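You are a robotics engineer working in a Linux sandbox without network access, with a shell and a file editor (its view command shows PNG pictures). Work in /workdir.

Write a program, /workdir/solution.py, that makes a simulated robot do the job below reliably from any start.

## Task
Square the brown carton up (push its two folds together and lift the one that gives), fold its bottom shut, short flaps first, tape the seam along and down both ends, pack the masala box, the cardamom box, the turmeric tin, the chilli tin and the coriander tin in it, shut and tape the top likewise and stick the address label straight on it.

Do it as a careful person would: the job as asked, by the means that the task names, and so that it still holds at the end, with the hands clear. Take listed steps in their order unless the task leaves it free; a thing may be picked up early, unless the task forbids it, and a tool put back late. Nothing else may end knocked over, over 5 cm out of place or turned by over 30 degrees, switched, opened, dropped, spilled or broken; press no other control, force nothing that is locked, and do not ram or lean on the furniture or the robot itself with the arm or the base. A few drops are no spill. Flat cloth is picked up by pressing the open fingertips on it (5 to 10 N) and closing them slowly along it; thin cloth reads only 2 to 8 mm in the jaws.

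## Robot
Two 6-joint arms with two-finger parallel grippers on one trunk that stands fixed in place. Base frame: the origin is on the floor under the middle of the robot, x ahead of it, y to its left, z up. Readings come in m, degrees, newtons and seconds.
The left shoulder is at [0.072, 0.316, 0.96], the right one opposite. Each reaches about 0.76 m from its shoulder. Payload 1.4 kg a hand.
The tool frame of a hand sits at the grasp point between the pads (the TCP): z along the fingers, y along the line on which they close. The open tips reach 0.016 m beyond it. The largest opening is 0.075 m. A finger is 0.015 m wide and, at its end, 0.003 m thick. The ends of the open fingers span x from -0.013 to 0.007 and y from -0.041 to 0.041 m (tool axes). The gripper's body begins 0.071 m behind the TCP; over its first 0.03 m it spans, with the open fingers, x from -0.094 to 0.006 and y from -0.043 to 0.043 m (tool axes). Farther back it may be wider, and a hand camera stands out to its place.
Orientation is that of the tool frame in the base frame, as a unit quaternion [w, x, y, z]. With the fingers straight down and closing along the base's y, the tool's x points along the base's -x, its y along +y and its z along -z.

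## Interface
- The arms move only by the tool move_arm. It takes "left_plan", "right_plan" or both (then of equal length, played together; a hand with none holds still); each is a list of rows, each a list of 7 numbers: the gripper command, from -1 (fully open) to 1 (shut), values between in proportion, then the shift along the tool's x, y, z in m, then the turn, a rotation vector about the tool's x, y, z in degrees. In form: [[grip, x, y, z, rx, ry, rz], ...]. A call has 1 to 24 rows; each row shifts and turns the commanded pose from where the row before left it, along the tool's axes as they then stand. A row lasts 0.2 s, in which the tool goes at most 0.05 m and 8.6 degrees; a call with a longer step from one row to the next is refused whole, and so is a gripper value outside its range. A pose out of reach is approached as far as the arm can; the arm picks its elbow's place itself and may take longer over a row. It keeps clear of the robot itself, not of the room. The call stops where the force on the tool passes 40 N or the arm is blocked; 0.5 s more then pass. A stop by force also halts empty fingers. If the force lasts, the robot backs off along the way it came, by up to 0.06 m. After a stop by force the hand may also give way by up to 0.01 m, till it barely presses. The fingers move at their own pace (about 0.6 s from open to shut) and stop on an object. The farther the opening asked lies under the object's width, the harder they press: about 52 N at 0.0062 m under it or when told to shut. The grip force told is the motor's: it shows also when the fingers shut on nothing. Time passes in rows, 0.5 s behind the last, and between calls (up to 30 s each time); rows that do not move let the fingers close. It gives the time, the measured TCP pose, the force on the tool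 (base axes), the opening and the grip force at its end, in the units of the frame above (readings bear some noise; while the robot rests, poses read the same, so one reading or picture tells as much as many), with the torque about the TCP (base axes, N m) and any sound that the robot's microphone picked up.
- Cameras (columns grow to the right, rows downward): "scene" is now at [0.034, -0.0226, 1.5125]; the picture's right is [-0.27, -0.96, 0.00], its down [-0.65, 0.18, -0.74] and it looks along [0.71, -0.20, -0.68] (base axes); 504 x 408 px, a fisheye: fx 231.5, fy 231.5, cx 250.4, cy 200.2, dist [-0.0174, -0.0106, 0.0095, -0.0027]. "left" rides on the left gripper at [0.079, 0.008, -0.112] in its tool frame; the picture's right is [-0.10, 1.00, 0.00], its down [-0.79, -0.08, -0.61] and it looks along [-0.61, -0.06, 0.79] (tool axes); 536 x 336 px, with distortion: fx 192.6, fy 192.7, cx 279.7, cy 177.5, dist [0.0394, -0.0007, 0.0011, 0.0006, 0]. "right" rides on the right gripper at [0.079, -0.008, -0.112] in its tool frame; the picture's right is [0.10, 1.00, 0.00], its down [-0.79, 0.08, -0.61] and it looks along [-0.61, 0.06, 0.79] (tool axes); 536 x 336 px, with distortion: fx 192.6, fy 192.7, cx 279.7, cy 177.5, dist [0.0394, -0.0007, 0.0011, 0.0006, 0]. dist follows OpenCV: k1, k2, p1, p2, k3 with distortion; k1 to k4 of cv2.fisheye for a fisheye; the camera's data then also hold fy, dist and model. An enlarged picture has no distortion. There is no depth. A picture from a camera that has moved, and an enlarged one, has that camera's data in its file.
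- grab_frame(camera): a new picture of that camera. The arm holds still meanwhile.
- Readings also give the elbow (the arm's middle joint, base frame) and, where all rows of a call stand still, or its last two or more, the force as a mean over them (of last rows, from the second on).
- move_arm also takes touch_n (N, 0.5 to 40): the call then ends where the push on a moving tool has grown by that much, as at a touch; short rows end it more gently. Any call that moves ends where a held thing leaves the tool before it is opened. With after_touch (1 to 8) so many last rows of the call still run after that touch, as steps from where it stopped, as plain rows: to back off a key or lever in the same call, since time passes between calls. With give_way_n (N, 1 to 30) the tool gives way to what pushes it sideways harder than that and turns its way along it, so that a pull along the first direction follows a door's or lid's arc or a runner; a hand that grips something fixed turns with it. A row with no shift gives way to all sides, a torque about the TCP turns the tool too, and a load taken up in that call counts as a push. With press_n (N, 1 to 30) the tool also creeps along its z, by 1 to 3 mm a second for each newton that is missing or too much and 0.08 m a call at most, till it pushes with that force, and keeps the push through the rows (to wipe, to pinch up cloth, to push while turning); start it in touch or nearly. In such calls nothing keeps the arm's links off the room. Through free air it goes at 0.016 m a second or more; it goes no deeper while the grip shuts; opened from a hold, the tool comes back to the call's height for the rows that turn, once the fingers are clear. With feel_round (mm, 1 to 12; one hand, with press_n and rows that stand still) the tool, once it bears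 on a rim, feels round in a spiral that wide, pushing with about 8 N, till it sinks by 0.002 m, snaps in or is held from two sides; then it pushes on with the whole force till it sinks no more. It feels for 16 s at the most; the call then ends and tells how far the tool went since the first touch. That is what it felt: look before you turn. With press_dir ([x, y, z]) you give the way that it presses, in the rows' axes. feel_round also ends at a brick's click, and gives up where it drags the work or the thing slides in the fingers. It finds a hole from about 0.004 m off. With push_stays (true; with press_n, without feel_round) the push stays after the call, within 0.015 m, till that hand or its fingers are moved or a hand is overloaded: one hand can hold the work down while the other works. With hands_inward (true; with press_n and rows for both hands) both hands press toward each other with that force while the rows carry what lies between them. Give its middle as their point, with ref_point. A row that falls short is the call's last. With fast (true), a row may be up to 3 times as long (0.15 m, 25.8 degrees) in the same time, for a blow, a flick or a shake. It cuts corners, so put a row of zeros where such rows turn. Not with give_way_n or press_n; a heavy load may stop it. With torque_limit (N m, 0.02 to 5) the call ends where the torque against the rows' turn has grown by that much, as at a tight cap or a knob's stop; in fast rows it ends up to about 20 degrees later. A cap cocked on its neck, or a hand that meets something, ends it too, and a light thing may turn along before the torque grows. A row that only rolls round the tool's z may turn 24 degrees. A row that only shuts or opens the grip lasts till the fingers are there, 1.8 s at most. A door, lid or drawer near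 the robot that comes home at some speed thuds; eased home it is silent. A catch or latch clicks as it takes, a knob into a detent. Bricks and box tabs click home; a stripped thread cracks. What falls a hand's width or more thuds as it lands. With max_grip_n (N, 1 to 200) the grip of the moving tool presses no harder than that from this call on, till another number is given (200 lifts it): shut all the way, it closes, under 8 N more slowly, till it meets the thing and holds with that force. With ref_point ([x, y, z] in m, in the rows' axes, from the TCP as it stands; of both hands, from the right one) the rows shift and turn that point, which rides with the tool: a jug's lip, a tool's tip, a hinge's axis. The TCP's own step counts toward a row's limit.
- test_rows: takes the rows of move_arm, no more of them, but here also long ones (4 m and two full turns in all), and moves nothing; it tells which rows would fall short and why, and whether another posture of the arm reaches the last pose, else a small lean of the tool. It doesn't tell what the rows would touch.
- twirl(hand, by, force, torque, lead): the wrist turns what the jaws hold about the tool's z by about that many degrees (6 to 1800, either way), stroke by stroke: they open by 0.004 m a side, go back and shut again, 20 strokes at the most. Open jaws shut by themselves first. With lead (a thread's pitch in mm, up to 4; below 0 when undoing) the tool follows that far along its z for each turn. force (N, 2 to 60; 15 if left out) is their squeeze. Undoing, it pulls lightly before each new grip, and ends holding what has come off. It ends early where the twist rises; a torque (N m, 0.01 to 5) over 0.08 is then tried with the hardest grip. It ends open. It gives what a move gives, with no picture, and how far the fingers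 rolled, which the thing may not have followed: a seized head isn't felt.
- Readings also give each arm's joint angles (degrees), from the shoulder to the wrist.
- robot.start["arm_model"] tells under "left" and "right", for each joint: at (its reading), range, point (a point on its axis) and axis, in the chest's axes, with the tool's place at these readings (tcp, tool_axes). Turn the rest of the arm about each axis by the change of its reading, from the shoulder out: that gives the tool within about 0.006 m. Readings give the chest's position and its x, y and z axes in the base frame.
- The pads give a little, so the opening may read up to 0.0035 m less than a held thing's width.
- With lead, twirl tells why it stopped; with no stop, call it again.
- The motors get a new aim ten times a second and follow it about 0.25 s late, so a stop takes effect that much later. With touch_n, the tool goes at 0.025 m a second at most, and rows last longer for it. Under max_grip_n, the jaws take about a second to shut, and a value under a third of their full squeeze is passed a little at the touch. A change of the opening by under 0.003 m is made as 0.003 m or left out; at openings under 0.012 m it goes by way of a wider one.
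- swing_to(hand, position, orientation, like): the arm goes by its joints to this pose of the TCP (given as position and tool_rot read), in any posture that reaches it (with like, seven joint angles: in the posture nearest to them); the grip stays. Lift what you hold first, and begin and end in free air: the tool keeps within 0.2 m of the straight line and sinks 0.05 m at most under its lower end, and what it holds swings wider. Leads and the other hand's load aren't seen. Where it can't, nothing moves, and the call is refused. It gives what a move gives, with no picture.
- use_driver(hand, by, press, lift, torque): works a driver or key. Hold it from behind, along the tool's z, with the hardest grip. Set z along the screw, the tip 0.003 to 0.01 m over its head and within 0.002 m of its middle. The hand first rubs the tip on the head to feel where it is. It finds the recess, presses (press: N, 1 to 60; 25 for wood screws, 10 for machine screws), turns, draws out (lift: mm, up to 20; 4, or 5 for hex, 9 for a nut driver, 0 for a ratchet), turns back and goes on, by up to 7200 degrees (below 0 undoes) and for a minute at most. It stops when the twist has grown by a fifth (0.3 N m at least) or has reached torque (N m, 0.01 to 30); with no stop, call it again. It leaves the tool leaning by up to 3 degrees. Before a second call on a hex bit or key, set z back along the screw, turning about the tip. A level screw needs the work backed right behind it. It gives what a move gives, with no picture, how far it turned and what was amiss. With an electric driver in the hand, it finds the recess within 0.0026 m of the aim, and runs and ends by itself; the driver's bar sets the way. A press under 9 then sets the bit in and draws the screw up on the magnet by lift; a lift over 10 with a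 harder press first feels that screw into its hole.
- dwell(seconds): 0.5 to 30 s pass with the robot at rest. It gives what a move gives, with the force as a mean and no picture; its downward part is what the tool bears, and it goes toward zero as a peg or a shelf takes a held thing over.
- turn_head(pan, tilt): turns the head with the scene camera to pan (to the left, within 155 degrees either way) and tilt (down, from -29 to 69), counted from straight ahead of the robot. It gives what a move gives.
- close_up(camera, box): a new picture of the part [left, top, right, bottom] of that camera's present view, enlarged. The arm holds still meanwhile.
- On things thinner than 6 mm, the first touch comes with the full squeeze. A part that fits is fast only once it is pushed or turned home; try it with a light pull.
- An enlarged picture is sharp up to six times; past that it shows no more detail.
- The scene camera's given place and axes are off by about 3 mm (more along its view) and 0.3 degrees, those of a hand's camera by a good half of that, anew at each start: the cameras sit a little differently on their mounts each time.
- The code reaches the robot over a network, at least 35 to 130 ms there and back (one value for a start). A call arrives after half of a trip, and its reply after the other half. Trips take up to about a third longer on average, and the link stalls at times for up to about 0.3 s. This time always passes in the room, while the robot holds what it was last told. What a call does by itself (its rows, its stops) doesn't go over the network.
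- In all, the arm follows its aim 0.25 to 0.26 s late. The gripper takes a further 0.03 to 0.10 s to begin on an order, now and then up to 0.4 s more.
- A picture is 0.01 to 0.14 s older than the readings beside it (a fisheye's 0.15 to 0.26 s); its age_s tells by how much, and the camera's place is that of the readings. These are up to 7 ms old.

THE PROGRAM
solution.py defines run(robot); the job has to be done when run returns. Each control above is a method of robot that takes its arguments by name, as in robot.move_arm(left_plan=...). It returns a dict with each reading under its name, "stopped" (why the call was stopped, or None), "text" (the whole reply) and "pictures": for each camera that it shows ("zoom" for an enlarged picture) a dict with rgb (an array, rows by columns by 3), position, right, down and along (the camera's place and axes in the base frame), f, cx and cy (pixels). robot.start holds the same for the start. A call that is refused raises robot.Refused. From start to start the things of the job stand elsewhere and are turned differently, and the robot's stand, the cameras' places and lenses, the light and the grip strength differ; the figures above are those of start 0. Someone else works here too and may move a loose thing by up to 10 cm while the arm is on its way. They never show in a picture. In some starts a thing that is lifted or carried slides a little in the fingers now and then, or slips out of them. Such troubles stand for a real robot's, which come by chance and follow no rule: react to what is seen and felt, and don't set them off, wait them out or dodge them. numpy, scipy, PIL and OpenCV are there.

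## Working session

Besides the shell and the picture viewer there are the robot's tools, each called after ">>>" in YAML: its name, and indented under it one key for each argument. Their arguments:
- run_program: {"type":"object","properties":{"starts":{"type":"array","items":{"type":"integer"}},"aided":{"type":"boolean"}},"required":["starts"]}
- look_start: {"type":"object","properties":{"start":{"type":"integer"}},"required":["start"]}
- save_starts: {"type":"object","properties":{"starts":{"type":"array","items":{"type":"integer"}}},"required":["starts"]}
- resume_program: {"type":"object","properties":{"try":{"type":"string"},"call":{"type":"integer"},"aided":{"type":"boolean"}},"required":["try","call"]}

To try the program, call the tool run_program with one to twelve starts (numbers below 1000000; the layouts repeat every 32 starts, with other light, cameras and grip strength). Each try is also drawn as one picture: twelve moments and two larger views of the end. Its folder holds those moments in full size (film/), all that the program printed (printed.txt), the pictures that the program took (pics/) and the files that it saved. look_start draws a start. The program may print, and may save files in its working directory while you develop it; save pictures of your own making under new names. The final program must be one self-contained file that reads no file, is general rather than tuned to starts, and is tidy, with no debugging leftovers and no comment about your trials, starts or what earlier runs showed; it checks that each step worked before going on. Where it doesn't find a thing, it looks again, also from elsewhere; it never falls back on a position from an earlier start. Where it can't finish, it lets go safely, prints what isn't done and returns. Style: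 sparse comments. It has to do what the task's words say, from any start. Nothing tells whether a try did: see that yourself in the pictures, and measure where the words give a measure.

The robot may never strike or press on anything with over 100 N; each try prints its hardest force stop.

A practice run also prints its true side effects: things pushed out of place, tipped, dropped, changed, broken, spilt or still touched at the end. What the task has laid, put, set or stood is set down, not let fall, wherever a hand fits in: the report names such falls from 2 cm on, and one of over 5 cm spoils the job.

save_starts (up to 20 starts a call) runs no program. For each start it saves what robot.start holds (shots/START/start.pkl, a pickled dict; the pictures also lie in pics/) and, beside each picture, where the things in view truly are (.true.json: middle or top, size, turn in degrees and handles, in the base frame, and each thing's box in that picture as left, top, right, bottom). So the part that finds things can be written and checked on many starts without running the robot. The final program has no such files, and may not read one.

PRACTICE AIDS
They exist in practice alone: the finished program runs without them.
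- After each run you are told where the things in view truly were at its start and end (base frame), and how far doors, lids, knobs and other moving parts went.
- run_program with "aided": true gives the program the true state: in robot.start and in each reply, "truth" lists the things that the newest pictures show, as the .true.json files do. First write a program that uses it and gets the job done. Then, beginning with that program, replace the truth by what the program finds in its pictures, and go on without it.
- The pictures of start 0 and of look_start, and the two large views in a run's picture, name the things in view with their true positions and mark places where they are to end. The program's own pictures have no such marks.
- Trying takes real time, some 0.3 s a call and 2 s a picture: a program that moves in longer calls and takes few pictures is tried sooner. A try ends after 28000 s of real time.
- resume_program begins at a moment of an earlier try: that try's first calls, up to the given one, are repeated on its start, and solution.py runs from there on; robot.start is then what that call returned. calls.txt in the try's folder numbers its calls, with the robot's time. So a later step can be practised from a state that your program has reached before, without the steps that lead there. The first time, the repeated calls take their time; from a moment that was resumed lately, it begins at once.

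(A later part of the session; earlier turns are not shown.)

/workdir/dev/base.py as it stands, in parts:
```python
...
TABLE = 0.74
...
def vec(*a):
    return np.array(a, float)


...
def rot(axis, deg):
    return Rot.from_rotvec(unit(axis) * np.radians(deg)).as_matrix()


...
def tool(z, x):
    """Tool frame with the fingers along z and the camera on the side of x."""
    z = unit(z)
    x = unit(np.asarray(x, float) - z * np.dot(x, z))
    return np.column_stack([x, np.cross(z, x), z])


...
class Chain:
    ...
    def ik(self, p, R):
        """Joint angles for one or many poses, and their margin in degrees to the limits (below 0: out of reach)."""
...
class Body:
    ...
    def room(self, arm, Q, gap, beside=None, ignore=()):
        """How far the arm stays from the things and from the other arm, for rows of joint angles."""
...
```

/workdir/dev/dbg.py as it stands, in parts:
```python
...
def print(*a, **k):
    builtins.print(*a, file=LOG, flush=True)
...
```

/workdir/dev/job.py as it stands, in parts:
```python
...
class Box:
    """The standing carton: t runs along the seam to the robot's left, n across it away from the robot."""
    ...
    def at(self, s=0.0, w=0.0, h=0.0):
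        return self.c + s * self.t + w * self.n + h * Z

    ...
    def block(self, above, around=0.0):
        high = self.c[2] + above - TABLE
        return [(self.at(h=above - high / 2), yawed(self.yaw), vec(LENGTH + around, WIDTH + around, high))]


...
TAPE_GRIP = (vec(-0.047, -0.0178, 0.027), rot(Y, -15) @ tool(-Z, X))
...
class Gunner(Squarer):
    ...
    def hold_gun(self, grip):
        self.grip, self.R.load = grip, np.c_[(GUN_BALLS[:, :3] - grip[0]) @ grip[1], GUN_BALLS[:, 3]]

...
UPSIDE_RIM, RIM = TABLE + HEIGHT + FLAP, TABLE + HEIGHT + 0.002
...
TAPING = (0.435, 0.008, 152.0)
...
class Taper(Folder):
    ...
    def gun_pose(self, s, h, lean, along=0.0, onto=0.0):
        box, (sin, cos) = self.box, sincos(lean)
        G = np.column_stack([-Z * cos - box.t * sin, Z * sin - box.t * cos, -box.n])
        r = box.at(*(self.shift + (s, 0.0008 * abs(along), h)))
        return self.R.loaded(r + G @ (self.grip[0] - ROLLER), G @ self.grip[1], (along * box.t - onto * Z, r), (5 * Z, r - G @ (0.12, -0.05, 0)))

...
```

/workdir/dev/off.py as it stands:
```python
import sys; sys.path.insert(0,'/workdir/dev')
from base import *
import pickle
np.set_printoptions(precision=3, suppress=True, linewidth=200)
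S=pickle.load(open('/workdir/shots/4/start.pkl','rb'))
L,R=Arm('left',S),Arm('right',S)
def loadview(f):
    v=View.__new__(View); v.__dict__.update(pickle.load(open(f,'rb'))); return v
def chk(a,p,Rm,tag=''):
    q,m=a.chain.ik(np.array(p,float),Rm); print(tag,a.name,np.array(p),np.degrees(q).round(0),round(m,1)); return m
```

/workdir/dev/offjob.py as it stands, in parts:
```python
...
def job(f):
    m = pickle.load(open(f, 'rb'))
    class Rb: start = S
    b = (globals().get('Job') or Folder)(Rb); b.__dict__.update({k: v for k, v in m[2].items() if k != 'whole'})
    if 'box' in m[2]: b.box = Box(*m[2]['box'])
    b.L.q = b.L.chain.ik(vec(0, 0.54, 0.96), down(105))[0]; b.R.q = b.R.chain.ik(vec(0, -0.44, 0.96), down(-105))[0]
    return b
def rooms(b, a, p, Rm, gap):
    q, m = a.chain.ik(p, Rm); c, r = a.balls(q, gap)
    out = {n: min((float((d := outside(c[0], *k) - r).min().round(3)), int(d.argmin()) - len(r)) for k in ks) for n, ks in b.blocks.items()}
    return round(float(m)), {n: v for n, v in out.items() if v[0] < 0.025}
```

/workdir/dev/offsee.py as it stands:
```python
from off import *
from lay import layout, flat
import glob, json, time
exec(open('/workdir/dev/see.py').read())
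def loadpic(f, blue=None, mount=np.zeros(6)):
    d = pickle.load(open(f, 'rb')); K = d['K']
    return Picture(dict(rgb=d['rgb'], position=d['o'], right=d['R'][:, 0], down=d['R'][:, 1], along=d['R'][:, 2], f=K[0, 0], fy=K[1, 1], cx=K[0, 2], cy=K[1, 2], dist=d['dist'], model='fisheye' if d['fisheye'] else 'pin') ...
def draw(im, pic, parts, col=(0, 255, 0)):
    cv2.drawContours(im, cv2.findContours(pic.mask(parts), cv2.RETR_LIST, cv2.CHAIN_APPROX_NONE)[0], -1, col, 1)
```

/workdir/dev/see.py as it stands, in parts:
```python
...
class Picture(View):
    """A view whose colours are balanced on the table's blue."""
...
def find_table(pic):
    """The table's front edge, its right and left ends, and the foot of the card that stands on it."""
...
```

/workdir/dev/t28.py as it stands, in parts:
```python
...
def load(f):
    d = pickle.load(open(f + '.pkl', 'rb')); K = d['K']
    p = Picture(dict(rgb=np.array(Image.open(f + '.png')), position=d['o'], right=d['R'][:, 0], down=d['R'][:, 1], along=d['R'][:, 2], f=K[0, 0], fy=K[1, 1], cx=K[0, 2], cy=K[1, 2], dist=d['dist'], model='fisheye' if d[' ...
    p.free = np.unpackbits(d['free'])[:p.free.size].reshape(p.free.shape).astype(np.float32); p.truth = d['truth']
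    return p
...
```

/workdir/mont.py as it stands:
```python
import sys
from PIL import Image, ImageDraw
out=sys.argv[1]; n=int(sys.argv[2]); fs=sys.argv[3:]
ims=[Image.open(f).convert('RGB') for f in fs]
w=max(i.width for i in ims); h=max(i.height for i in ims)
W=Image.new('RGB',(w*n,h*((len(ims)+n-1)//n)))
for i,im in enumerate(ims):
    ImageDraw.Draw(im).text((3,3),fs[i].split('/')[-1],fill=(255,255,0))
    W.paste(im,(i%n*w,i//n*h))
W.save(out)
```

```bash
cd /workdir; ./lg1 108 104 '== turn_over' 90; echo; ./lg1 108 109 '== pack' 30
```

```text
== turn_over @376 t=841 cpu=55
 reached l t858 481,66,907 e -1,1,2 F -1,0,1 gap 0.0
 reached r t858 421,-14,906 e -1,-1,-1 F 0,1,1 gap 0.0
 spread l t861 502,124,910 e -5,-12,18 F -6,-3,6 gap 0.0
 spread r t861 389,-73,878 e 15,17,16 F 0,3,8 gap 0.0
 T: bbf=90 bc 483,100,792/-30/90 btf=-52 fbf=90 ftf=-25
 reached l t875 368,65,904 e -2,3,-3 F 0,1,2 gap 0.0
 reached r t875 498,-35,906 e -4,-5,0 F 0,0,1 gap 0.0
 spread l t879 312,98,874 e 19,-12,11 F 3,-2,5 gap 0.0
 spread r t879 577,-70,866 e 3,9,6 F -2,1,4 gap 0.0
 T: bc 478,102,793/-31/90 btf=-24 ftf=-9 lbf=92 ltf=-53 rbf=92 rtf=-74
seen box 438,33 150,0,-26,-29,-10,-24 err 1,-4 0.9 90
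== spread_flaps @400 t=900 cpu=59
slot masala box -57,-33 1000
hover masala box 20 -4 5 -3
 grip l t911 404,400,768 e 2,4,0 F 1,0,2 gap 46.8
 TIGHT route left [ 0.027 -0.005 -0.005] pack_one
held 6,-7 6,-5,-15
 put l t926 478,-19,785 e -3,2,7 F 0,-1,1 gap 46.8
 inside masala box 1,2,0 1 0
seen box 437,29 149,0,-26,-28,-10,-24 err 1,-3 0.2 90
slot cardamom box -57,33 11
hover cardamom box 20 -6 6 -6
 grip l t950 475,527,768 e 2,1,0 F -1,0,1 gap 47.1
 TIGHT route left [ 0.027 -0.005 -0.005] pack_one
held 5,2 4,-2,-14
 put l t963 508,28,786 e -1,0,4 F -1,0,1 gap 47.1
 inside cardamom box -3,-1,0 1 0
seen box 437,29 149,0,-26,-29,-10,-24 err 0,-3 0.2 90
slot turmeric tin 74,-33 59
hover turmeric tin 4 -4 5 0
 grip l t984 357,546,768 e 2,3,0 F -1,0,2 gap 52.4
 TIGHT route left [ 0.027 -0.004 -0.004] pack_one
held 6,-6 7,-5,-10
 put l t998 358,44,789 e -7,3,17 F 2,1,26 gap 52.1
 inside turmeric tin 3,5,2 40 0
seen box 437,9 143,0,-27,-28,-10,-24 err 0,-4 1.3 90
slot chilli tin 74,33 4
hover chilli tin 4 -3 3 0
 grip l t1020 296,453,766 e 3,4,-2 F -1,0,2 gap 52.4
 TIGHT route left [ 0.027 -0.005 -0.005] pack_one
held 6,-4 7,-4,-10
 put l t1034 398,86,788 e -7,5,14 F -1,-2,26 gap 52.4
 inside chilli tin 6,-1,2 -54 0
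seen box 449,8 145,0,-27,-26,-10,-24 err 1,-3 1.3 90
slot coriander tin 25,0 5
hover coriander tin 16 -3 4 0
 grip l t1058 532,381,773 e 3,3,5 F 0,0,2 gap 52.1
 TIGHT route left [ 0.027 -0.005 -0.005] pack_one
held 8,-6 7,-5,-16
 put l t1071 430,26,784 e -9,4,9 F 0,0,5 gap 52.1
 inside coriander tin 5,-3,2 24 8
seen box 449,8 145,0,-29,-25,-10,-24 err 1,-4 1.3 90
== pack @505 t=1084 cpu=70
 reached l t1102 291,105,886 e -4,6,-4 F 0,0,2 gap 0.0
 reached r t1102 576,-109,888 e 1,-1,-1 F 0,-1,3 gap 0.0
 T: bc 493,74,792/-36/90 btf=-24 lbf=90 ltf=109 rbf=90 rtf=115
short [([ 0.053, -0.011, -0.02 ]), ([-0.067, -0.007, -0.026])]
 T: bc 493,74,792/-36/90 btf=-24 ftf=-9 ltf=55 rbf=90 rtf=59
seen box 448,9 145,0,23,45,-10,-24 err 0,-4 0.9 90
 reached l t1137 525,130,891 e 0,1,2 F -1,-1,2 gap 0.0
 T: bbf=90 bc 499,70,793/-35/90 btf=-24 ftf=-9 ltf=87 rbf=90 rtf=83
 long l t1155 500,30,890 e 10,0,3 F -2,4,2 gap 0.0
 long r t1155 472,-49,860 e -2,-5,6 F -4,-3,4 gap 0.0
 T: bc 505,8,793/-56/90 btf=-24 fbf=90 ftf=7 ltf=89 rbf=90 rtf=59
 shut l t1159 487,33,839 e 2,-1,3 F 2,0,1 gap 0.0
 shut r t1159 476,-45,977 e 2,0,-1 F 0,0,-2 gap 0.0
 T: bbf=90 bc 493,0,792/-55/90 btf=-24 fbf=90 lbf=90 ltf=87 rtf=59
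UPSET fold_long_over () a long flap has not gone home
seen box 429,-47 125,0,65,65,2,-24 err -1,-2 0.2 90
 TIGHT route left [ 0.027 -0.005 -0.005] steer_box
 TIGHT route right [ 0.027 -0.008 -0.008] steer_box
 pinch l t1202 493,10,825 e 30,10,-6 F 14,7,1 gap 0.0
 pinch r t1202 355,-90,825 e -9,-17,-15 F -14,-9,4 gap 0.0
 T: bc 493,-2,792/-55/90
 steered l t1204 487,93,821 e 31,14,-14 F 11,6,-2 gap 0.0
 steered r t1204 384,-47,826 e -6,-22,-13 F -10,-13,4 gap 0.0
 T: bc 504,66,792/-43/90
seen box 435,15 148,0,65,65,2,-24 err -14,7 11.0 90
seen box 448,6 137,0,65,65,2,-22 err -1,-2 -0.4 90
 pinch l t1243 447,127,821 e 1,2,-3 F 5,2,-2 gap 0.0
 pinch r t1243 444,-108,827 e 0,2,1 F -4,-2,2 gap 0.0
 T: bc 499,66,792/-41/90
 steered l t1245 426,124,822 e 1,1,-3 F 4,2,-2 gap 0.0
 steered r t1245 468,-104,828 e 2,3,2 F -4,-1,1 gap 0.0
 T: bc 487,76,793/-28/90
seen box 448,6 148,0,65,65,2,-22 err -3,-4 -4.0 90
seen box 451,6 153,0,65,65,1,-22 err 0,-3 0.6 90
 reached l t1269 505,136,893 e -4,1,2 F 1,0,1 gap 0.0
 T: bbf=90 bc 494,74,793/-26/90 btf=-22 ltf=90 rbf=90 rtf=84

== pack @601 t=1644 cpu=450
 reached l t1666 275,86,883 e -2,1,-5 F 0,-1,2 gap 0.0
 reached r t1666 588,-79,885 e 0,2,-2 F 3,1,1 gap 0.0
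 T: bc 477,85,792/-26/90 btf=-24 lbf=90 ltf=112 rbf=90 rtf=124
short [([ 0.053, -0.012, -0.021]), ([-0.07 , -0.007, -0.023])]
 T: bc 477,85,792/-26/90 btf=-24 ftf=-6 ltf=57 rbf=90 rtf=64
seen box 443,15 154,0,20,45,-6,-23 err 0,-1 -0.1 90
 reached l t1704 498,148,889 e -1,2,0 F -1,1,1 gap 0.0
 T: bbf=90 bc 477,85,792/-26/90 btf=-24 ftf=-6 ltf=91 rbf=90 rtf=89
 long l t1726 495,47,887 e 14,4,0 F -1,6,4 gap 0.0
 long r t1726 480,-38,863 e 2,-5,9 F -1,-2,4 gap 0.0
 T: bbf=90 bc 493,45,792/-40/90 btf=-24 ftf=13 ltf=91 rbf=90 rtf=88
 shut l t1730 477,46,835 e 5,-3,1 F -1,0,2 gap 0.0
 shut r t1730 480,-34,980 e 2,-1,2 F 0,-2,-2 gap 0.0
 T: bc 479,26,792/-42/90 btf=-24 fbf=90 lbf=90 ltf=87 rbf=90 rtf=64
UPSET fold_long_over () a long flap has not gone home
seen box 427,-34 138,0,65,65,1,-23 err 0,-2 1.0 90
 TIGHT route left [ 0.027 -0.009 -0.009] steer_box
 TIGHT route right [ 0.027 -0.007 -0.007] steer_box
 pinch l t1777 474,41,827 e 20,16,-6 F 10,11,2 gap 0.3
 pinch r t1777 371,-99,831 e -19,-8,-15 F -13,-14,7 gap 0.0
 T: bc 479,23,792/-43/90
 steered l t1779 480,91,827 e 24,12,-7 F 10,5,1 gap 0.4
 steered r t1779 390,-58,832 e -14,-11,-16 F -10,-12,2 gap 0.0
 T: bc 488,73,792/-37/90
seen box 435,15 148,0,65,65,1,-23 err -4,2 1.0 90
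seen box 439,11 147,0,65,65,2,-23 err -1,-1 -0.3 90
 reached l t1809 507,135,895 e -3,1,5 F 0,0,1 gap 1.0
 T: bbf=90 bc 481,77,792/-33/90 btf=-24 ltf=94 rbf=90 rtf=92
 long l t1829 492,36,890 e 12,2,3 F 2,6,4 gap 0.8
```

```bash
cd /workdir; for s in 104 109; do ./lg1 108 $s '== pack' 200 | grep -A2 -B1 "long l" | grep -v "long r"; echo; done; ./lg1 108 106 '== turn_over' 14;  ./lg1 108 106 '== pack' 62
```

```text
 T: bbf=90 bc 499,70,793/-35/90 btf=-24 ftf=-9 ltf=87 rbf=90 rtf=83
 long l t1155 500,30,890 e 10,0,3 F -2,4,2 gap 0.0
 T: bc 505,8,793/-56/90 btf=-24 fbf=90 ftf=7 ltf=89 rbf=90 rtf=59
--
 T: bbf=90 bc 494,74,793/-26/90 btf=-22 ltf=90 rbf=90 rtf=84
 long l t1286 494,36,891 e 4,3,4 F 0,3,2 gap 0.0
 T: bc 507,12,793/-48/90 btf=-22 fbf=90 ftf=9 ltf=92 rbf=90 rtf=59
--
 T: bbf=90 bc 488,74,793/-28/90 btf=-22 ftf=4 ltf=90 rbf=90 rtf=84
 long l t1408 488,35,892 e 5,0,5 F -1,2,2 gap 0.0
 T: bc 500,13,793/-49/90 btf=-22 fbf=90 ftf=9 ltf=92 rbf=90 rtf=60
--
 T: bbf=90 bc 492,74,792/-35/90 btf=-22 ftf=4 ltf=87 rbf=90 rtf=83
 long l t1497 491,37,892 e 9,1,5 F 4,4,3 gap 0.0
 T: bc 498,23,792/-50/90 btf=-22 fbf=90 ftf=12 ltf=87 rbf=90 rtf=66

 T: bbf=90 bc 477,85,792/-26/90 btf=-24 ftf=-6 ltf=91 rbf=90 rtf=89
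 long l t1726 495,47,887 e 14,4,0 F -1,6,4 gap 0.0
 T: bbf=90 bc 493,45,792/-40/90 btf=-24 ftf=13 ltf=91 rbf=90 rtf=88
--
 T: bbf=90 bc 481,77,792/-33/90 btf=-24 ltf=94 rbf=90 rtf=92
 long l t1829 492,36,890 e 12,2,3 F 2,6,4 gap 0.8
 T: bc 489,35,792/-47/90 btf=-24 fbf=90 ftf=13 ltf=94 rbf=90 rtf=91
--
 T: bbf=90 bc 481,75,792/-33/90 btf=-24 ltf=95 rbf=90 rtf=93
 long l t1934 492,34,888 e 11,2,1 F -4,5,1 gap 0.0
 T: bc 488,32,792/-47/90 btf=-24 fbf=90 ftf=10 ltf=95 rbf=90 rtf=92
--
 T: bbf=90 bc 487,79,792/-35/90 btf=-17 ltf=92 rbf=90 rtf=91
 long l t2044 498,37,888 e 12,2,1 F 3,5,4 gap 0.8
 T: bc 494,35,792/-49/90 btf=-17 fbf=90 ftf=12 ltf=92 rbf=90 rtf=90

== turn_over @356 t=1040 cpu=290
 reached l t1065 474,55,913 e -2,0,8 F -2,1,8 gap 0.0
 reached r t1065 413,-24,907 e -2,-1,0 F 1,0,2 gap 0.0
 spread l t1070 506,119,886 e 4,-6,-6 F -6,-6,3 gap 0.0
 spread r t1070 380,-82,883 e 14,17,20 F 1,3,8 gap 0.0
 T: bbf=90 bc 475,84,792/-32/90 btf=-50 fbf=90 ftf=-52
 reached l t1087 361,61,902 e -4,8,-5 F 0,1,1 gap 0.0
 reached r t1087 487,-44,906 e -7,-4,-1 F 0,0,1 gap 0.0
 spread l t1091 307,86,878 e 19,-16,16 F 4,-1,6 gap 0.0
 spread r t1091 571,-84,866 e 5,7,6 F -3,1,4 gap 0.0
 T: bc 486,95,792/-35/90 btf=-23 lbf=94 ltf=-52 rbf=96 rtf=-82
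seen box 435,36 145,0,-26,-40,-25,-6 err 2,-1 0.6 90
== spread_flaps @382 t=1119 cpu=313
slot masala box -57,-33 1000
== pack @489 t=1351 cpu=368
 reached l t1374 282,128,885 e -1,3,-1 F -1,-1,1 gap 0.0
 reached r t1374 549,-110,887 e -4,-3,2 F 0,0,0 gap 0.0
 T: bc 479,83,792/-40/90 btf=-23 lbf=90 ltf=119 rbf=90 rtf=124
short [([ 0.062, -0.009, -0.024]), ([-0.068, -0.005, -0.024])]
 T: bc 479,83,792/-40/90 btf=-23 ftf=-25 ltf=61 rbf=90 rtf=65
seen box 433,22 141,0,10,50,-25,-24 err 4,-3 0.8 90
 reached l t1415 515,138,888 e -3,1,1 F 2,1,1 gap 0.0
 T: bbf=90 bc 479,83,792/-40/90 btf=-23 ftf=-25 ltf=91 rbf=90 rtf=88
 long l t1437 479,41,892 e 2,2,5 F 1,5,8 gap 0.0
 long r t1437 454,-38,862 e -2,-5,8 F -1,-2,4 gap 0.0
 T: bbf=90 bc 481,75,792/-42/90 btf=-23 ftf=47 ltf=92 rbf=90 rtf=88
 shut l t1441 471,31,859 e -2,-13,22 F 2,4,19 gap 0.0
 shut r t1441 457,-33,978 e 1,0,-1 F 0,0,-2 gap 0.0
 T: bc 482,72,792/-43/90 btf=-23 fbf=90 ftf=90 ltf=90 rbf=90 rtf=90
 reached r t1451 341,-89,893 e -1,-1,2 F 0,0,2 gap 0.0
 shut l t1457 471,31,859 e -2,-13,23 F 1,3,17 gap 0.0
 shut r t1457 413,-6,857 e 23,19,21 F 0,-2,16 gap 0.0
 T: bbf=90 bc 482,72,792/-43/90 btf=90 fbf=90 ftf=90 ltf=90 rtf=90
seen box 433,13 138,0,90,90,46,45 err 3,-3 0.5 90
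== shut_top @535 t=1481 cpu=390
 pinch l t1504 475,82,824 e 21,15,-7 F 10,11,3 gap 0.0
 pinch r t1504 378,-49,831 e -29,-19,-20 F -13,-14,6 gap 0.0
 T: bc 482,72,792/-43/90
 steered l t1505 470,84,825 e 21,13,-9 F 10,8,0 gap 0.0
 steered r t1505 395,-63,831 e -22,-17,-18 F -10,-9,2 gap 0.0
 T: bc 478,75,792/-33/90
seen box 435,8 152,0,90,90,46,45 err -1,-1 1.0 90
seen box 439,7 151,0,90,90,60,42 err 3,-2 -0.4 90
gun move [ 0.385 -0.254 317.975] [ 0.375 -0.24 -40. ] 0 1.0 1.0
gun hover (([-0., 4., 0.]), (2.3))
 gun r t1536 314,-210,767 e 2,-1,1 F -1,0,2 gap 21.8
 laid r t1541 298,-200,767 e 0,-1,2 F -2,-2,6 gap 21.8
gun hover (([-6., -3., -1.]), (2.1))
 gun r t1566 324,-220,766 e 2,0,-2 F 1,1,3 gap 21.8
same grip 0.97
roll -60,25 0 at -71,-1,29 F -1,0,-2 err 14,-8,-6 true -57,-169,-68 
 [t=1578.7] STOP stopped in row 13 (right hand): the force on the tool changed by as much as was asked
touch -2 err 11,-7,-6 true -55,-158,-97
roll -60,40 0 at -67,6,44 F 1,1,-6 err 11,-11,-7 true -56,-165,-54 
sight 9,-10,-2 0.38 err 11,-11,-7 true -59,-165,-54
 pin l t1596 375,46,862 e 8,-4,11 F -5,6,23 gap 74.5
seen box 439,7 151,0,90,90,90,90 err 3,-2 -0.4 90
raised [0. 0.]
 TIGHT route right [ 0.027 -0.036 -0.036] start_tape
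same grip 0.97
roll -150,-28 0 at -157,4,-20 F 0,-1,-1 err 9,-14,-9 true -144,-49,-27 
roll -150,-40 0 at -156,3,-32 F 1,-1,-1 err 13,-11,-8 true -139,-46,-38 
roll -124,-40 0 9 -1 at -123,11,-41 F -13,4,-4 err -8,-15,-5 true -132,-33,-43 
roll -124,-28 0 9 -1 at -120,7,-30 F -9,3,-7 err -9,-13,-7 true -132,-31,-35 
roll -124,-8 0 1 -1 at -137,-1,-3 F -5,3,-5 err 6,-10,-10 true -133,-36,-12 
roll -124,22 5 0 -1 at -130,3,29 F -5,5,-4 err 7,-10,-11 true -126,-30,20 
roll -150,-28 0 at -153,-10,-26 F 0,0,-2 err 7,-9,-7 true -148,-35,-32 
roll -150,-40 0 at -150,-6,-38 F 2,-2,-2 err 7,-10,-7 true -146,-32,-43 
roll -124,-40 0 9 -1 at -119,8,-40 F -13,4,-5 err -6,-11,-8 true -130,-16,-46 
roll -124,-28 0 9 -1 at -119,6,-31 F -9,2,-7 err -8,-9,-8 true -132,-16,-36 
roll -124,-8 0 1 -1 at -134,-1,-5 F -4,2,-4 err 6,-7,-11 true -132,-21,-14 
roll -124,22 5 0 -1 at -130,4,28 F -5,5,-4 err 6,-6,-14 true -129,-14,16 
roll -150,-28 0 at -154,-11,-26 F 0,0,-2 err 10,-3,-8 true -144,-51,-33 
roll -150,-40 0 at -153,-5,-38 F 0,0,-2 err 9,-6,-10 true -145,-49,-46 
roll -124,-40 0 9 -1 at -122,8,-42 F -13,4,-4 err -10,-7,-8 true -135,-36,-48 
roll -124,-28 0 9 -1 at -120,5,-32 F -11,4,-7 err -8,-5,-8 true -131,-35,-38 
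```

```bash
cd /workdir; cat dev/offjob.py; head -3 runs/108_start106/log.txt; ./lg1 108 106 '== shut_top' 400 | grep -v "^roll\|same grip\|pinch\|steered" | sed -n 16,80p; ./lg1 108 105 '== shut_bottom' 40
```

```text
from offsee import *
exec(open('/workdir/dev/job.py').read())
def job(f):
    m = pickle.load(open(f, 'rb'))
    class Rb: start = S
    b = (globals().get('Job') or Folder)(Rb); b.__dict__.update({k: v for k, v in m[2].items() if k != 'whole'})
    if 'box' in m[2]: b.box = Box(*m[2]['box'])
    b.L.q = b.L.chain.ik(vec(0, 0.54, 0.96), down(105))[0]; b.R.q = b.R.chain.ik(vec(0, -0.44, 0.96), down(-105))[0]
    return b
def rooms(b, a, p, Rm, gap):
    q, m = a.chain.ik(p, Rm); c, r = a.balls(q, gap)
    out = {n: min((float((d := outside(c[0], *k) - r).min().round(3)), int(d.argmin()) - len(r)) for k in ks) for n, ks in b.blocks.items()}
    return round(float(m)), {n: v for n, v in out.items() if v[0] < 0.025}
table 0.193 [-0.756  0.656] [ 0.58  -0.284  0.164] [-1.9  0.2 -7.2  1.1 -2.   0.4]
seen coriander tin 596,308 0 err 7,5 34.0 
seen flat 305,-71 4 err 0,-1 0.2 None
seen box 439,7 151,0,90,90,90,90 err 3,-2 -0.4 90
raised [0. 0.]
 TIGHT route right [ 0.027 -0.036 -0.036] start_tape
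UPSET lay_tape the tape does not take
 laid r t1656 326,-229,770 e 2,-4,4 F -1,0,-1 gap 21.8
seen box 451,17 159,0,90,90,90,90 err 4,-1 0.1 90
raised [0.42 0.34]
taped [ 0.06 0.08 0.1 0.13 0.13 0.06 -0.02] 0.01
AGAIN the seam is not taped
 TIGHT route left [ 0.027 -0.004 -0.004] steer_box
 T: bc 476,87,792/-23/90
 T: bc 483,83,792/-29/90
seen box 451,17 152,0,90,90,90,90 err 5,1 1.0 90
seen box 450,14 151,0,90,90,90,90 err 5,-2 0.2 90
gun hover (([-6., -2., -2.]), (2.0))
 gun r t1733 327,-232,767 e 4,0,0 F -1,-1,2 gap 21.8
 [t=1746.9] STOP stopped in row 16 (right hand): the force on the tool changed by as much as was asked
touch -1 err 12,-8,-5 true -75,-142,-97
sight 7,-8,-1 0.4 err 14,-8,-4 true -53,-163,-52
 pin l t1768 377,61,862 e 17,-8,21 F -3,3,22 gap 74.2
seen box 451,14 151,0,90,90,90,90 err 5,-2 0.2 90
raised [0.13 0. ]
 TIGHT route right [ 0.027 -0.046 -0.046] start_tape
UPSET lay_tape the tape does not take
 laid r t1830 329,-244,771 e 4,-9,5 F -1,1,1 gap 21.8
seen box 448,29 157,0,90,90,90,90 err 4,-1 0.1 90
raised [0.45 0.33]
taped [ 0.06 0.07 0.06 0.09 0.13 0.05 -0.03] 0.01
AGAIN the seam is not taped
gun move [ 0.371 -0.271 315.75 ] [ 0.375 -0.24 -40. ] 0 1.0 1.0
gun hover (([-2., 3., 0.]), (1.6))
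 gun r t1855 301,-225,770 e 1,-1,4 F -2,1,3 gap 21.8
 laid r t1861 302,-199,770 e 3,0,5 F -2,-2,14 gap 21.8
gun hover (([-5., -2., -1.]), (1.9))
 gun r t1889 328,-218,768 e 3,2,1 F 0,-1,2 gap 21.8
 [t=1902.7] STOP stopped in row 16 (right hand): the force on the tool changed by as much as was asked
touch -2 err 10,-5,-5 true -83,-142,-96
sight 6,-9,-2 0.4 err 11,-9,-6 true -54,-165,-53
 pin l t1926 361,75,861 e 38,-23,31 F 5,-3,14 gap 74.5
seen box 444,31 157,0,90,90,90,90 err 4,-1 0.1 90
raised [0. 0.26]
 TIGHT route right [ 0.027 -0.046 -0.046] start_tape
UPSET lay_tape the roller has left the seam
 [t=1968.6] heard: snap
 laid r t1974 318,-225,770 e -10,-2,4 F 1,-1,-2 gap 21.8
seen box 376,49 153,0,90,90,90,90 err 4,-2 -0.1 90
raised [0.23 0.64]
taped [ 0.04 0.05 0.05 0.06 0.16 0.04 -0. ] 0.01
AGAIN the seam is not taped
 [t=1991.8] left hand out of reach, approached as far as the arm can: row 2 (row 2: joint 4 at its end (1 is at the shoulder); short by 0.031 m and 4.0 degrees)
 [t=2003.2] right hand out of reach, approached as far as the arm can: row 2 (row 2: joint 4 at its end (1 is at the shoulder); short by 0.021 m and 4.0 degrees)
 T: bc 406,119,792/-27/90
 T: bc 473,78,792/-30/90
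seen box 435,8 152,0,90,90,90,90 err 0,-1 1.0 90
seen box 438,7 151,0,90,90,90,90 err 4,-2 -0.1 90
gun move [ 0.362 -0.251 317.95 ] [ 0.375 -0.24 -40. ] 0 1.0 1.0
gun hover (([-1., 6., 0.]), (5.5))
 gun r t2050 291,-204,764 e 0,0,-2 F -2,0,3 gap 21.8
 laid r t2056 298,-199,766 e 0,0,1 F -1,0,-2 gap 21.8
gun hover (([-5., -3., -1.]), (2.3))
 gun r t2081 323,-221,767 e 0,0,0 F 0,0,2 gap 21.8
 [t=2094.3] STOP stopped in row 12 (right hand): the force on the tool changed by as much as was asked
touch -2 err 12,-7,-6 true -54,-154,-97
sight 8,-9,-2 0.39 err 11,-8,-7 true -54,-163,-54
 pin l t2114 373,47,862 e 21,-14,19 F -3,3,22 gap 74.2
== shut_bottom @266 t=800 cpu=240
gun hover (([ 3., -0., 1.]), (0.6))
 gun r t817 337,-223,765 e 2,-1,-2 F 0,1,3 gap 21.8
same grip 0.98
roll -60,25 0 at -67,2,28 F -1,-1,-2 err 2,3,5 true -64,-155,-132 
 [t=832.5] STOP stopped in row 14 (right hand): the force on the tool changed by as much as was asked
touch 4 err 3,0,6 true -66,-146,-165
roll -60,40 0 at -61,4,41 F 0,0,-7 err 3,-3,5 true -58,-159,-119 
sight -1,-4,4 0.92 err 3,-3,5 true -58,-159,-119
 pin l t854 390,43,936 e 10,-9,14 F -4,3,24 gap 74.1
seen box 458,14 155,0,90,90,90,90 err -2,2 -0.4 90
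raised [0. 0.]
 [t=860.3] heard: thud
 [t=860.3] STOP stopped in row 6 (right hand): the held thing left the tool
UPSET lay_tape stopped in row 6 (right hand): the held thing left the tool; the commanded pose is now the measured one
seen box 461,12 155,0,90,90,90,90 err 1,0 1.0 90
raised [0.58 0.7 ]
taped [-0.39 0.06 0.05 0.09 -0.05 0.05 -0.02] -0.01
AGAIN the seam is not taped
FAILED tape_seam the tape gun or the label is not to be seen
 T: bc 493,81,866/154/90
```

```bash
cd /workdir; ls runs/108_start105/*.png | tail -6; python3 mont.py /tmp/a.png 2 runs/108_start106/p001_stages.png $(ls runs/108_start105/p*.png | tail -1)
```

```text
runs/108_start105/p031_sight_roller.png
runs/108_start105/p032_see_box.png
runs/108_start105/p033_see_box.png
runs/108_start105/p034_see_tools.png
runs/108_start105/p035_see_tools.png
runs/108_start105/p036_stages.png
```

View /tmp/a.png

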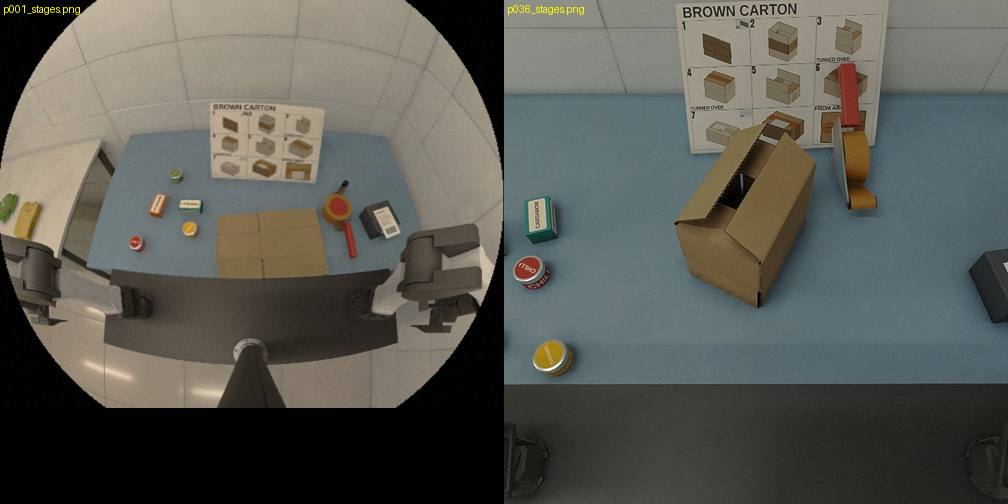

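```bash
cd /workdir/runs; grep -l "held thing left" */log.txt | while read f; do echo "${f%/*}: $(grep "UPSET.*held thing left" $f | awk '{print $2}' | tr '\n' ' ') | $(grep "STOP.*held thing left" $f | sed 's/.*t=\([0-9]*\).*/\1/' | tr '\n' ' ')"; done | tail -40; ls -d */ | wc -l; grep -h "^table" */log.txt | awk '{print $2, $6, $7}' | sort -u | awk '{printf "%s/%s/%s; ", $1,$2,$3}' | cut -c1-1500
```

```text
068_start53: stopped  | 40 
075_start56:  | 397 
077_start56:  | 410 
080_start56: pack_one  | 912 1052 
087_start66:  | 285 
088_start64:  | 395 410 
088_start66: stopped stopped  | 42 65 
088_start67: lay_tape  | 370 452 
094_start67: pack_one lay_tape  | 724 1042 
096_start96: pack_one  | 407 1133 
096_start97:  | 437 
096_start98: raise_tube  | 264 511 
096_start99:  | 368 383 
098_start100: pack_one  | 1218 
098_start101:  | 440 
098_start102:  | 442 
099_start101:  | 440 
102_start101:  | 504 536 
104_start100: peel_label  | 29 
104_start107: peel_label peel_label  | 45 89 
107_start105: stopped  | 27 
107_start106: stopped pack_one  | 42 1466 
107_start107: peel_label peel_label  | 431 1380 1400 
108_start105: lay_tape  | 611 860 
108_start106: move_gun  | 279 583 
108_start109:  | 554 
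158
0.193/0.58/-0.284; 0.193/0.64/-0.284; 0.193/0.657/-0.036; 0.193/0.676/-0.156; 0.193/[/0.624; 0.193/[/0.64; 0.233/0.668/-0.144; 0.233/0.684/-0.272; 0.233/0.692/-0.136; 0.233/0.692/-0.22; 0.233/0.696/-0.22; 0.233/[/0.664; 0.233/[/0.692; 0.233/[/0.696; 0.277/0.744/-0.044; 0.277/0.752/-0.264; 0.281/0.72/-0.14; 0.281/0.724/-0.136; 0.281/0.74/-0.044; 0.281/0.744/-0.192; 0.285/0.72/-0.136; 0.329/0.764/-0.204; 0.329/0.768/-0.2; 0.329/0.792/-0.164; 
```

```bash
cd /workdir; ls shots | head -40 | tr '\n' ' '; ls shots/10 shots/10/pics; cat dev/offsee.py; python3 - <<'EOF'
import json,glob
d=json.load(open(glob.glob('/workdir/shots/10/pics/*scene*.true.json')[0]))
print([ (t['name']) for t in (d if isinstance(d,list) else d['things'])])
EOF
```

```text
0 1 10 11 12 13 14 15 16 17 18 19 2 20 21 22 23 24 25 26 27 28 29 3 30 31 4 5 6 7 8 9 shots/10:
pics
start.pkl

shots/10/pics:
000_left.json
000_left.png
000_left.true.json
000_right.json
000_right.png
000_right.true.json
000_scene.json
000_scene.png
000_scene.true.json
from off import *
from lay import layout, flat
import glob, json, time
exec(open('/workdir/dev/see.py').read())
def loadpic(f, blue=None, mount=np.zeros(6)):
    d = pickle.load(open(f, 'rb')); K = d['K']
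    return Picture(dict(rgb=d['rgb'], position=d['o'], right=d['R'][:, 0], down=d['R'][:, 1], along=d['R'][:, 2], f=K[0, 0], fy=K[1, 1], cx=K[0, 2], cy=K[1, 2], dist=d['dist'], model='fisheye' if d['fisheye'] else 'pin'), blue, mount)
def draw(im, pic, parts, col=(0, 255, 0)):
    cv2.drawContours(im, cv2.findContours(pic.mask(parts), cv2.RETR_LIST, cv2.CHAIN_APPROX_NONE)[0], -1, col, 1)
['brown carton', 'masala box', 'brown carton inside', 'cardamom box', 'turmeric tin', 'chilli tin', 'coriander tin', 'address label', 'brown carton back wall', 'brown carton front bottom flap', 'brown carton back bottom flap', 'brown carton left wall', 'brown carton left bottom flap', 'brown carton front top flap', 'brown carton back top flap', 'brown carton left top flap']
```

```bash
cd /workdir; grep -H "^table" runs/*/log.txt | sed 's/runs\/[0-9]*_start//; s/\/log.txt:table//; s/[][]/ /g' | awk '{k=$1%32; a[k]=$2" "$5" "$6" "$7} END {for (k=0;k<32;k++) printf "%d: %s; ", k, a[k]}'; cat dev/off.py dev/lay.py | head -40; grep -o '"text[^}]*' shots/10/pics/000_scene.json | head -2; python3 - <<'EOF'
import pickle
d=pickle.load(open('/workdir/shots/10/start.pkl','rb')); print(d.keys())
EOF
```

```text
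0: 0.329 0.768 -0.2 0.236; 1: 0.233 0.664 -0.144 0.296; 2: 0.285 0.72 -0.136 0.292; 3: 0.277 0.744 -0.044 0.396; 4: 0.233 0.696 -0.22 0.228; 5: 0.277 0.752 -0.264 0.176; 6: 0.193 0.624 -0.436 0.008; 7: 0.233 0.692 -0.22 0.224; 8: 0.233 0.692 -0.136 0.304; 9: 0.193 0.64 -0.284 0.16; 10: 0.193 0.58 -0.284 0.164; 11: 0.233 0.684 -0.272 0.172; 12: 0.281 0.744 -0.192 0.248; 13: 0.329 0.792 -0.164 0.276; 14: ; 15: ; 16: ; 17: ; 18: ; 19: ; 20: ; 21: 0.193 0.657 -0.036 0.404; 22: ; 23: ; 24: 0.193 0.676 -0.156 0.284; 25: ; 26: ; 27: ; 28: ; 29: ; 30: ; 31: ; import sys; sys.path.insert(0,'/workdir/dev')
from base import *
import pickle
np.set_printoptions(precision=3, suppress=True, linewidth=200)
S=pickle.load(open('/workdir/shots/4/start.pkl','rb'))
L,R=Arm('left',S),Arm('right',S)
def loadview(f):
    v=View.__new__(View); v.__dict__.update(pickle.load(open(f,'rb'))); return v
def chk(a,p,Rm,tag=''):
    q,m=a.chain.ik(np.array(p,float),Rm); print(tag,a.name,np.array(p),np.degrees(q).round(0),round(m,1)); return m
from off import *
import json
def layout(s):
    T={}
    for c in ['scene','left','right']:
        for t in json.load(open(f'/workdir/shots/{s}/pics/000_{c}.true.json'))['things']: T[t['name']]=t
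    return T
def flat(T):
    t=T['brown carton inside']; u=rot(Z,t['yaw'])@X; w=rot(Z,t['yaw'])@Y
    return np.array(t['top'])*vec(1,1,0)+0.045*w+0.075*u,u,w
if __name__=='__main__':
  W=np.full((4*420,8*260,3),255,np.uint8)
  for s in range(32):
    T=layout(s); c,u,w=flat(T)
    def px(p): return (int(s%8*260+130-(p[1])*190),int(s//8*420+300-p[0]*190))
    im=np.full((330,520,3),255,np.uint8)
    def px(p): return (int(260-p[1]*380),int(330-p[0]*380))
    def rect(c,u,w,a,b,col): cv2.polylines(im,[np.array([px(c+u*i*a/2+w*j*b/2) for i,j in((1,1),(1,-1),(-1,-1),(-1,1))])],True,col,2)
    rect(c,u,w,0.37,0.25,(0,100,160)); rect(c,u,w,0.37,0.1,(0,100,160))
    for k,t in T.items():
        if 'size' in t and 'carton' not in k:
            if 'tin' in k: cv2.circle(im,px(t['centre']),10,(0,150,0),2)
            else: rect(np.array(t['centre']),rot(Z,t['yaw'])@X,rot(Z,t['yaw'])@Y,*t['size'][:2],(0,0,255) if 'gun' in k else (200,0,0))
    for y in(0.3,-0.3): cv2.circle(im,px((0.06,y)),5,(0,0,0),-1); cv2.circle(im,px((0.06,y)),int(0.48*380),(200,200,200),1)
    cv2.putText(im,'%d yaw %d'%(s,T['brown carton inside']['yaw']),(5,20),0,0.7,(0,0,0),2); cv2.rectangle(im,(0,0),(519,329),(0,0,0),1)
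    globals().setdefault('ims',[]).append(im)
  cv2.imwrite('/tmp/a.png',cv2.resize(np.vstack([np.hstack(ims[i:i+4]) for i in range(0,32,4)]),None,fx=.7,fy=.7,interpolation=cv2.INTER_AREA))
dict_keys(['stopped', 'text', 't', 'left_position', 'left_tool_rot', 'left_contact_force', 'left_wrist_torque', 'left_finger_gap', 'left_gripper_force', 'left_joint angles', 'left_elbow', 'right_position', 'right_tool_rot', 'right_contact_force', 'right_wrist_torque', 'right_finger_gap', 'right_gripper_force', 'right_joint angles', 'right_elbow', 'chest position', 'chest axes', 'head pan, tilt', 'pictures', 'arm_model'])
```

```bash
cd /workdir/dev; cat > t59.py <<'EOF'
from offjob import *
b = job('/workdir/runs/108_start106/mark_535_shut_top.pkl')
b.hold_gun(TAPE_GRIP); b.shift = np.zeros(3); del b.blocks['gun']
cards = {}
for s in range(32):
    d = pickle.load(open(f'/workdir/shots/{s}/start.pkl', 'rb'))
    pic = Picture(d['pictures']['scene'])
    edge, r, l, card = find_table(pic)
    x, low, high = card; cards[s] = (edge, card)
    b.blocks['card'] = [(vec(x, (low + high) / 2, TABLE) + rot(Y, 20) @ (0.06, 0, 0.15), rot(Y, 20), vec(0.12, high - low, 0.3))]
    out = []
    for rim in (UPSIDE_RIM, RIM):
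        b.box = Box(*TAPING, rim); b.blocks['carton'] = b.box.block(0)
        out.append(rooms(b, b.R, *b.gun_pose(-0.15, -0.04, 0), 0.022)[1].get('card'))
    print(s, round(edge, 3), np.round(card, 3), out)
pickle.dump(cards, open('/workdir/dev/cards.pkl', 'wb'))
EOF
python3 t59.py
```

```text
0 0.329 [ 0.764 -0.208  0.232] [None, None]
1 0.237 [0.952 0.    0.01 ] [None, None]
2 0.281 [0.988 0.    0.01 ] [None, None]
3 0.289 [0.75  0.348 0.4  ] [None, None]
4 0.233 [ 0.692 -0.22   0.592] [None, None]
5 0.277 [ 0.748 -0.272  0.172] [None, None]
6 0.197 [ 0.264 -0.288 -0.084] [None, None]
7 0.233 [ 0.62 -0.14  0.58] [(0.019, -44), (-0.007, -44)]
8 0.233 [ 0.692 -0.132  0.304] [None, None]
9 0.189 [0.892 0.    0.01 ] [None, None]
10 0.189 [0.888 0.    0.01 ] [None, None]
11 0.229 [ 0.68  -0.26   0.492] [None, None]
12 0.281 [ 0.328 -0.36   0.424] [None, (-0.009, -58)]
13 0.329 [ 0.788 -0.16   0.284] [None, None]
14 0.329 [ 0.796 -0.224  0.22 ] [None, None]
15 0.241 [ 0.68  -0.336  0.104] [None, None]
16 0.333 [1.04 0.   0.01] [None, None]
17 0.281 [ 0.34  -0.232 -0.108] [None, (-0.021, -58)]
18 0.289 [ 0.442 -0.26   0.004] [(-0.052, -19), (-0.06, -31)]
19 0.285 [ 0.744 -0.22   0.22 ] [None, None]
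20 0.233 [ 0.708 -0.216  0.22 ] [None, None]
21 0.197 [ 0.282 -0.02   0.184] [None, None]
22 0.293 [ 0.34  -0.244  0.18 ] [None, (-0.021, -58)]
23 0.197 [ 0.648 -0.22   0.552] [None, (0.019, -44)]
24 0.201 [ 0.602 -0.192  0.24 ] [(0.002, -44), (-0.024, -44)]
25 0.285 [ 0.752 -0.268  0.172] [None, None]
26 0.241 [ 0.7   -0.272  0.444] [None, None]
27 0.233 [ 0.676 -0.192  0.172] [None, None]
28 0.233 [ 0.692 -0.216  0.232] [None, None]
29 0.213 [0.896 0.    0.01 ] [None, None]
30 0.197 [ 0.248 -0.168 -0.016] [None, None]
31 0.285 [1.   0.   0.01] [None, None]
```

```bash
cd /workdir/dev; cat > t60.py <<'EOF'
from offjob import *
b = job('/workdir/runs/108_start106/mark_535_shut_top.pkl')
b.hold_gun(TAPE_GRIP); b.shift = np.zeros(3); del b.blocks['gun']; b.L.gap = 0.04
for rim in (RIM, UPSIDE_RIM):
  for x in (0.435, 0.42, 0.405, 0.39, 0.375):
    for y in (0.008, -0.03):
        row = []
        for yaw in (134, 140, 146, 152):
            b.box = box = Box(x, y, yaw, rim); b.blocks['carton'] = b.box.block(0)
            Q = tool(-Z - 1.4 * box.n - 0.55 * box.t, -Z); ql, ml = b.L.chain.ik(box.at(0, 0.06, 0.004) - 0.014 * Q[:, 2], Q)
            Q = tool(-Z - 0.6 * box.t, box.t); q1, m1 = b.L.chain.ik(box.at(0.06, 0, 0.006) - 0.014 * Q[:, 2], Q)
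            poses = [b.gun_pose(*w) for w in ((-0.15, -0.04, 0), (0.145, -0.04, 54), (0.124, -0.04, 54), (0.02, 0.012, 34), (0.145, -0.04, 14), (-0.05, 0.012, 15))]
            q, m = b.R.chain.ik(*(np.array(v) for v in zip(*poses)))
            r = b.room(b.R, q, 0.022, beside=ql, ignore=('carton', 'table'))
            row.append('%d: %3d %3d %3d m%2d l%2d' % (yaw, 1000 * r[0], 1000 * r[2], 1000 * min(r[3:]), m[[0, 2, 3, 4, 5]].min(), min(ml, m1)))
        print(round(rim, 2), x, y, ' | '.join(row))
EOF
python3 t60.py
```

```text
0.84 0.435 0.008 134:  -6 -31  -1 m34 l 5 | 140: -21  -2  -2 m37 l18 | 146: -34   9   0 m32 l25 | 152: -44   6   2 m27 l30
0.84 0.435 -0.03 134:  -6  -9  -2 m35 l 7 | 140: -21  13  -1 m34 l17 | 146: -34   9   2 m28 l24 | 152: -44   6   3 m23 l30
0.84 0.42 0.008 134:   7 -26  -1 m32 l10 | 140:  -7   3  -2 m37 l22 | 146: -20  -5   0 m33 l28 | 152: -30  -8   2 m28 l32
0.84 0.42 -0.03 134:   7  -6  -2 m33 l13 | 140:  -7   1  -2 m35 l21 | 146: -20  -5   0 m29 l27 | 152: -30  -8   3 m24 l33
0.84 0.405 0.008 134:  21 -17   0 m30 l14 | 140:   6  -5  -2 m35 l24 | 146:  -6 -20  -1 m34 l30 | 152: -16 -23   2 m28 l32
0.84 0.405 -0.03 134:  21   0  -1 m31 l17 | 140:   6 -13  -2 m35 l24 | 146:  -6 -20   0 m30 l30 | 152: -16 -23   2 m25 l34
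0.84 0.39 0.008 134:  27 -20   1 m28 l15 | 140:  20 -18  -2 m33 l25 | 146:   7 -35  -2 m35 l31 | 152:  -2 -39   0 m29 l33
0.84 0.39 -0.03 134:  27  -8   0 m28 l21 | 140:  20 -28  -2 m32 l27 | 146:   7 -36  -1 m32 l32 | 152:  -2 -39   2 m27 l34
0.84 0.375 0.008 134:  27 -22   2 m26 l16 | 140:  27 -30  -1 m31 l26 | 146:  21 -40  -2 m35 l31 | 152:  11 -54   0 m31 l33
0.84 0.375 -0.03 134:  27 -22   1 m26 l24 | 140:  27 -40  -2 m30 l30 | 146:  21 -51  -2 m31 l32 | 152:  11 -55   1 m27 l35
0.92 0.435 0.008 134:  19 -16  -1 m34 l-15 | 140:   4  -6  -1 m31 l 6 | 146:  -7   9   0 m27 l20 | 152: -18   6   2 m23 l26
0.92 0.435 -0.03 134:  19   5  -1 m35 l-13 | 140:   4  14  -1 m32 l11 | 146:  -7   9   2 m28 l19 | 152: -18   6   3 m23 l26
0.92 0.42 0.008 134:  27 -27   0 m32 l-5 | 140:  18  -3  -1 m34 l11 | 146:   6  -5   0 m30 l23 | 152:  -4  -8   2 m25 l29
0.92 0.42 -0.03 134:  27  -6  -1 m33 l-1 | 140:  18   1  -1 m34 l15 | 146:   6  -5   1 m30 l22 | 152:  -4  -8   3 m26 l28
0.92 0.405 0.008 134:  27 -25   0 m30 l 0 | 140:  27  -5  -1 m35 l14 | 146:  20 -20  -1 m32 l26 | 152:   9 -23   2 m28 l31
0.92 0.405 -0.03 134:  27  -7   0 m31 l 5 | 140:  27 -13  -2 m35 l19 | 146:  20 -20   0 m32 l25 | 152:   9 -23   2 m28 l31
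0.92 0.39 0.008 134:  27 -21   1 m28 l 5 | 140:  27 -18  -1 m33 l18 | 146:  27 -35  -1 m34 l29 | 152:  23 -39   1 m30 l33
0.92 0.39 -0.03 134:  27  -8   0 m28 l10 | 140:  27 -28  -1 m32 l22 | 146:  27 -36   0 m35 l28 | 152:  23 -39   2 m31 l33
0.92 0.375 0.008 134:  27 -22   3 m26 l 8 | 140:  27 -31   0 m31 l21 | 146:  27 -40  -2 m35 l31 | 152:  27 -54   0 m32 l33
0.92 0.375 -0.03 134:  27 -22   1 m26 l14 | 140:  27 -40  -1 m30 l25 | 146:  27 -51  -1 m34 l31 | 152:  27 -54   1 m33 l35
```

```bash
cd /workdir/dev; cat t28.py | head -20; cat > t61.py <<'EOF'
from t28 import *
import glob
f = sorted(glob.glob('/workdir/runs/108_start106/p*_stages.png'))[-1]
pic = load(f[:-4])
if isinstance(pic, tuple): pic = pic[0]
im = pic.rgb.copy()
x, low, high = 0.58, -0.284, 0.164
P = np.array([vec(x, y, TABLE) + rot(Y, 20) @ (0, 0, h) for y in (low, high) for h in (0, 0.3)])
draw(im, pic, [P])
cv2.imwrite('/tmp/a.png', cv2.resize(im, None, fx=1.6, fy=1.6)[..., ::-1])
EOF
python3 t61.py
```

```text
from offjob import *
from PIL import Image
def load(f):
    d = pickle.load(open(f + '.pkl', 'rb')); K = d['K']
    p = Picture(dict(rgb=np.array(Image.open(f + '.png')), position=d['o'], right=d['R'][:, 0], down=d['R'][:, 1], along=d['R'][:, 2], f=K[0, 0], fy=K[1, 1], cx=K[0, 2], cy=K[1, 2], dist=d['dist'], model='fisheye' if d['fisheye'] else 'pin'), d['blue'])
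    p.free = np.unpackbits(d['free'])[:p.free.size].reshape(p.free.shape).astype(np.float32); p.truth = d['truth']
    return p
if __name__ == '__main__':
  ims = []
  for f in sorted(glob.glob('/workdir/runs/068*/p*_see_box.png')):
    whole = load(f.rsplit('/', 1)[0] + '/p001_stages'); pic = load(f[:-4])
    x, low, high = find_table(whole)[3]
    m = whole.mask([CORNERS * (0.12, high - low, 0.3) + (x + 0.06, (low + high) / 2, TABLE + 0.15)]) & (whole.card() > 0.1)
    m[whole.on_plane(np.stack(np.meshgrid(np.arange(504), np.arange(408)), -1), TABLE)[..., 0] < x] = 0
    pic.ignore(whole, cv2.dilate(m, np.ones((3, 3), np.uint8)))
    t0 = time.time(); pose = find_box(pic, vec(*BENCH), UPSIDE_RIM, (0, 0, 0, 0)); print(f, pose, time.time() - t0)
    im = (pic.rgb * (0.5 + 0.5 * pic.free[..., None])).astype(np.uint8)
    if pose is not None: draw(im, pic, box_shape(pose, UPSIDE_RIM))
    ims.append(im)
  Image.fromarray(np.hstack(ims)).save('/tmp/a.png')
```

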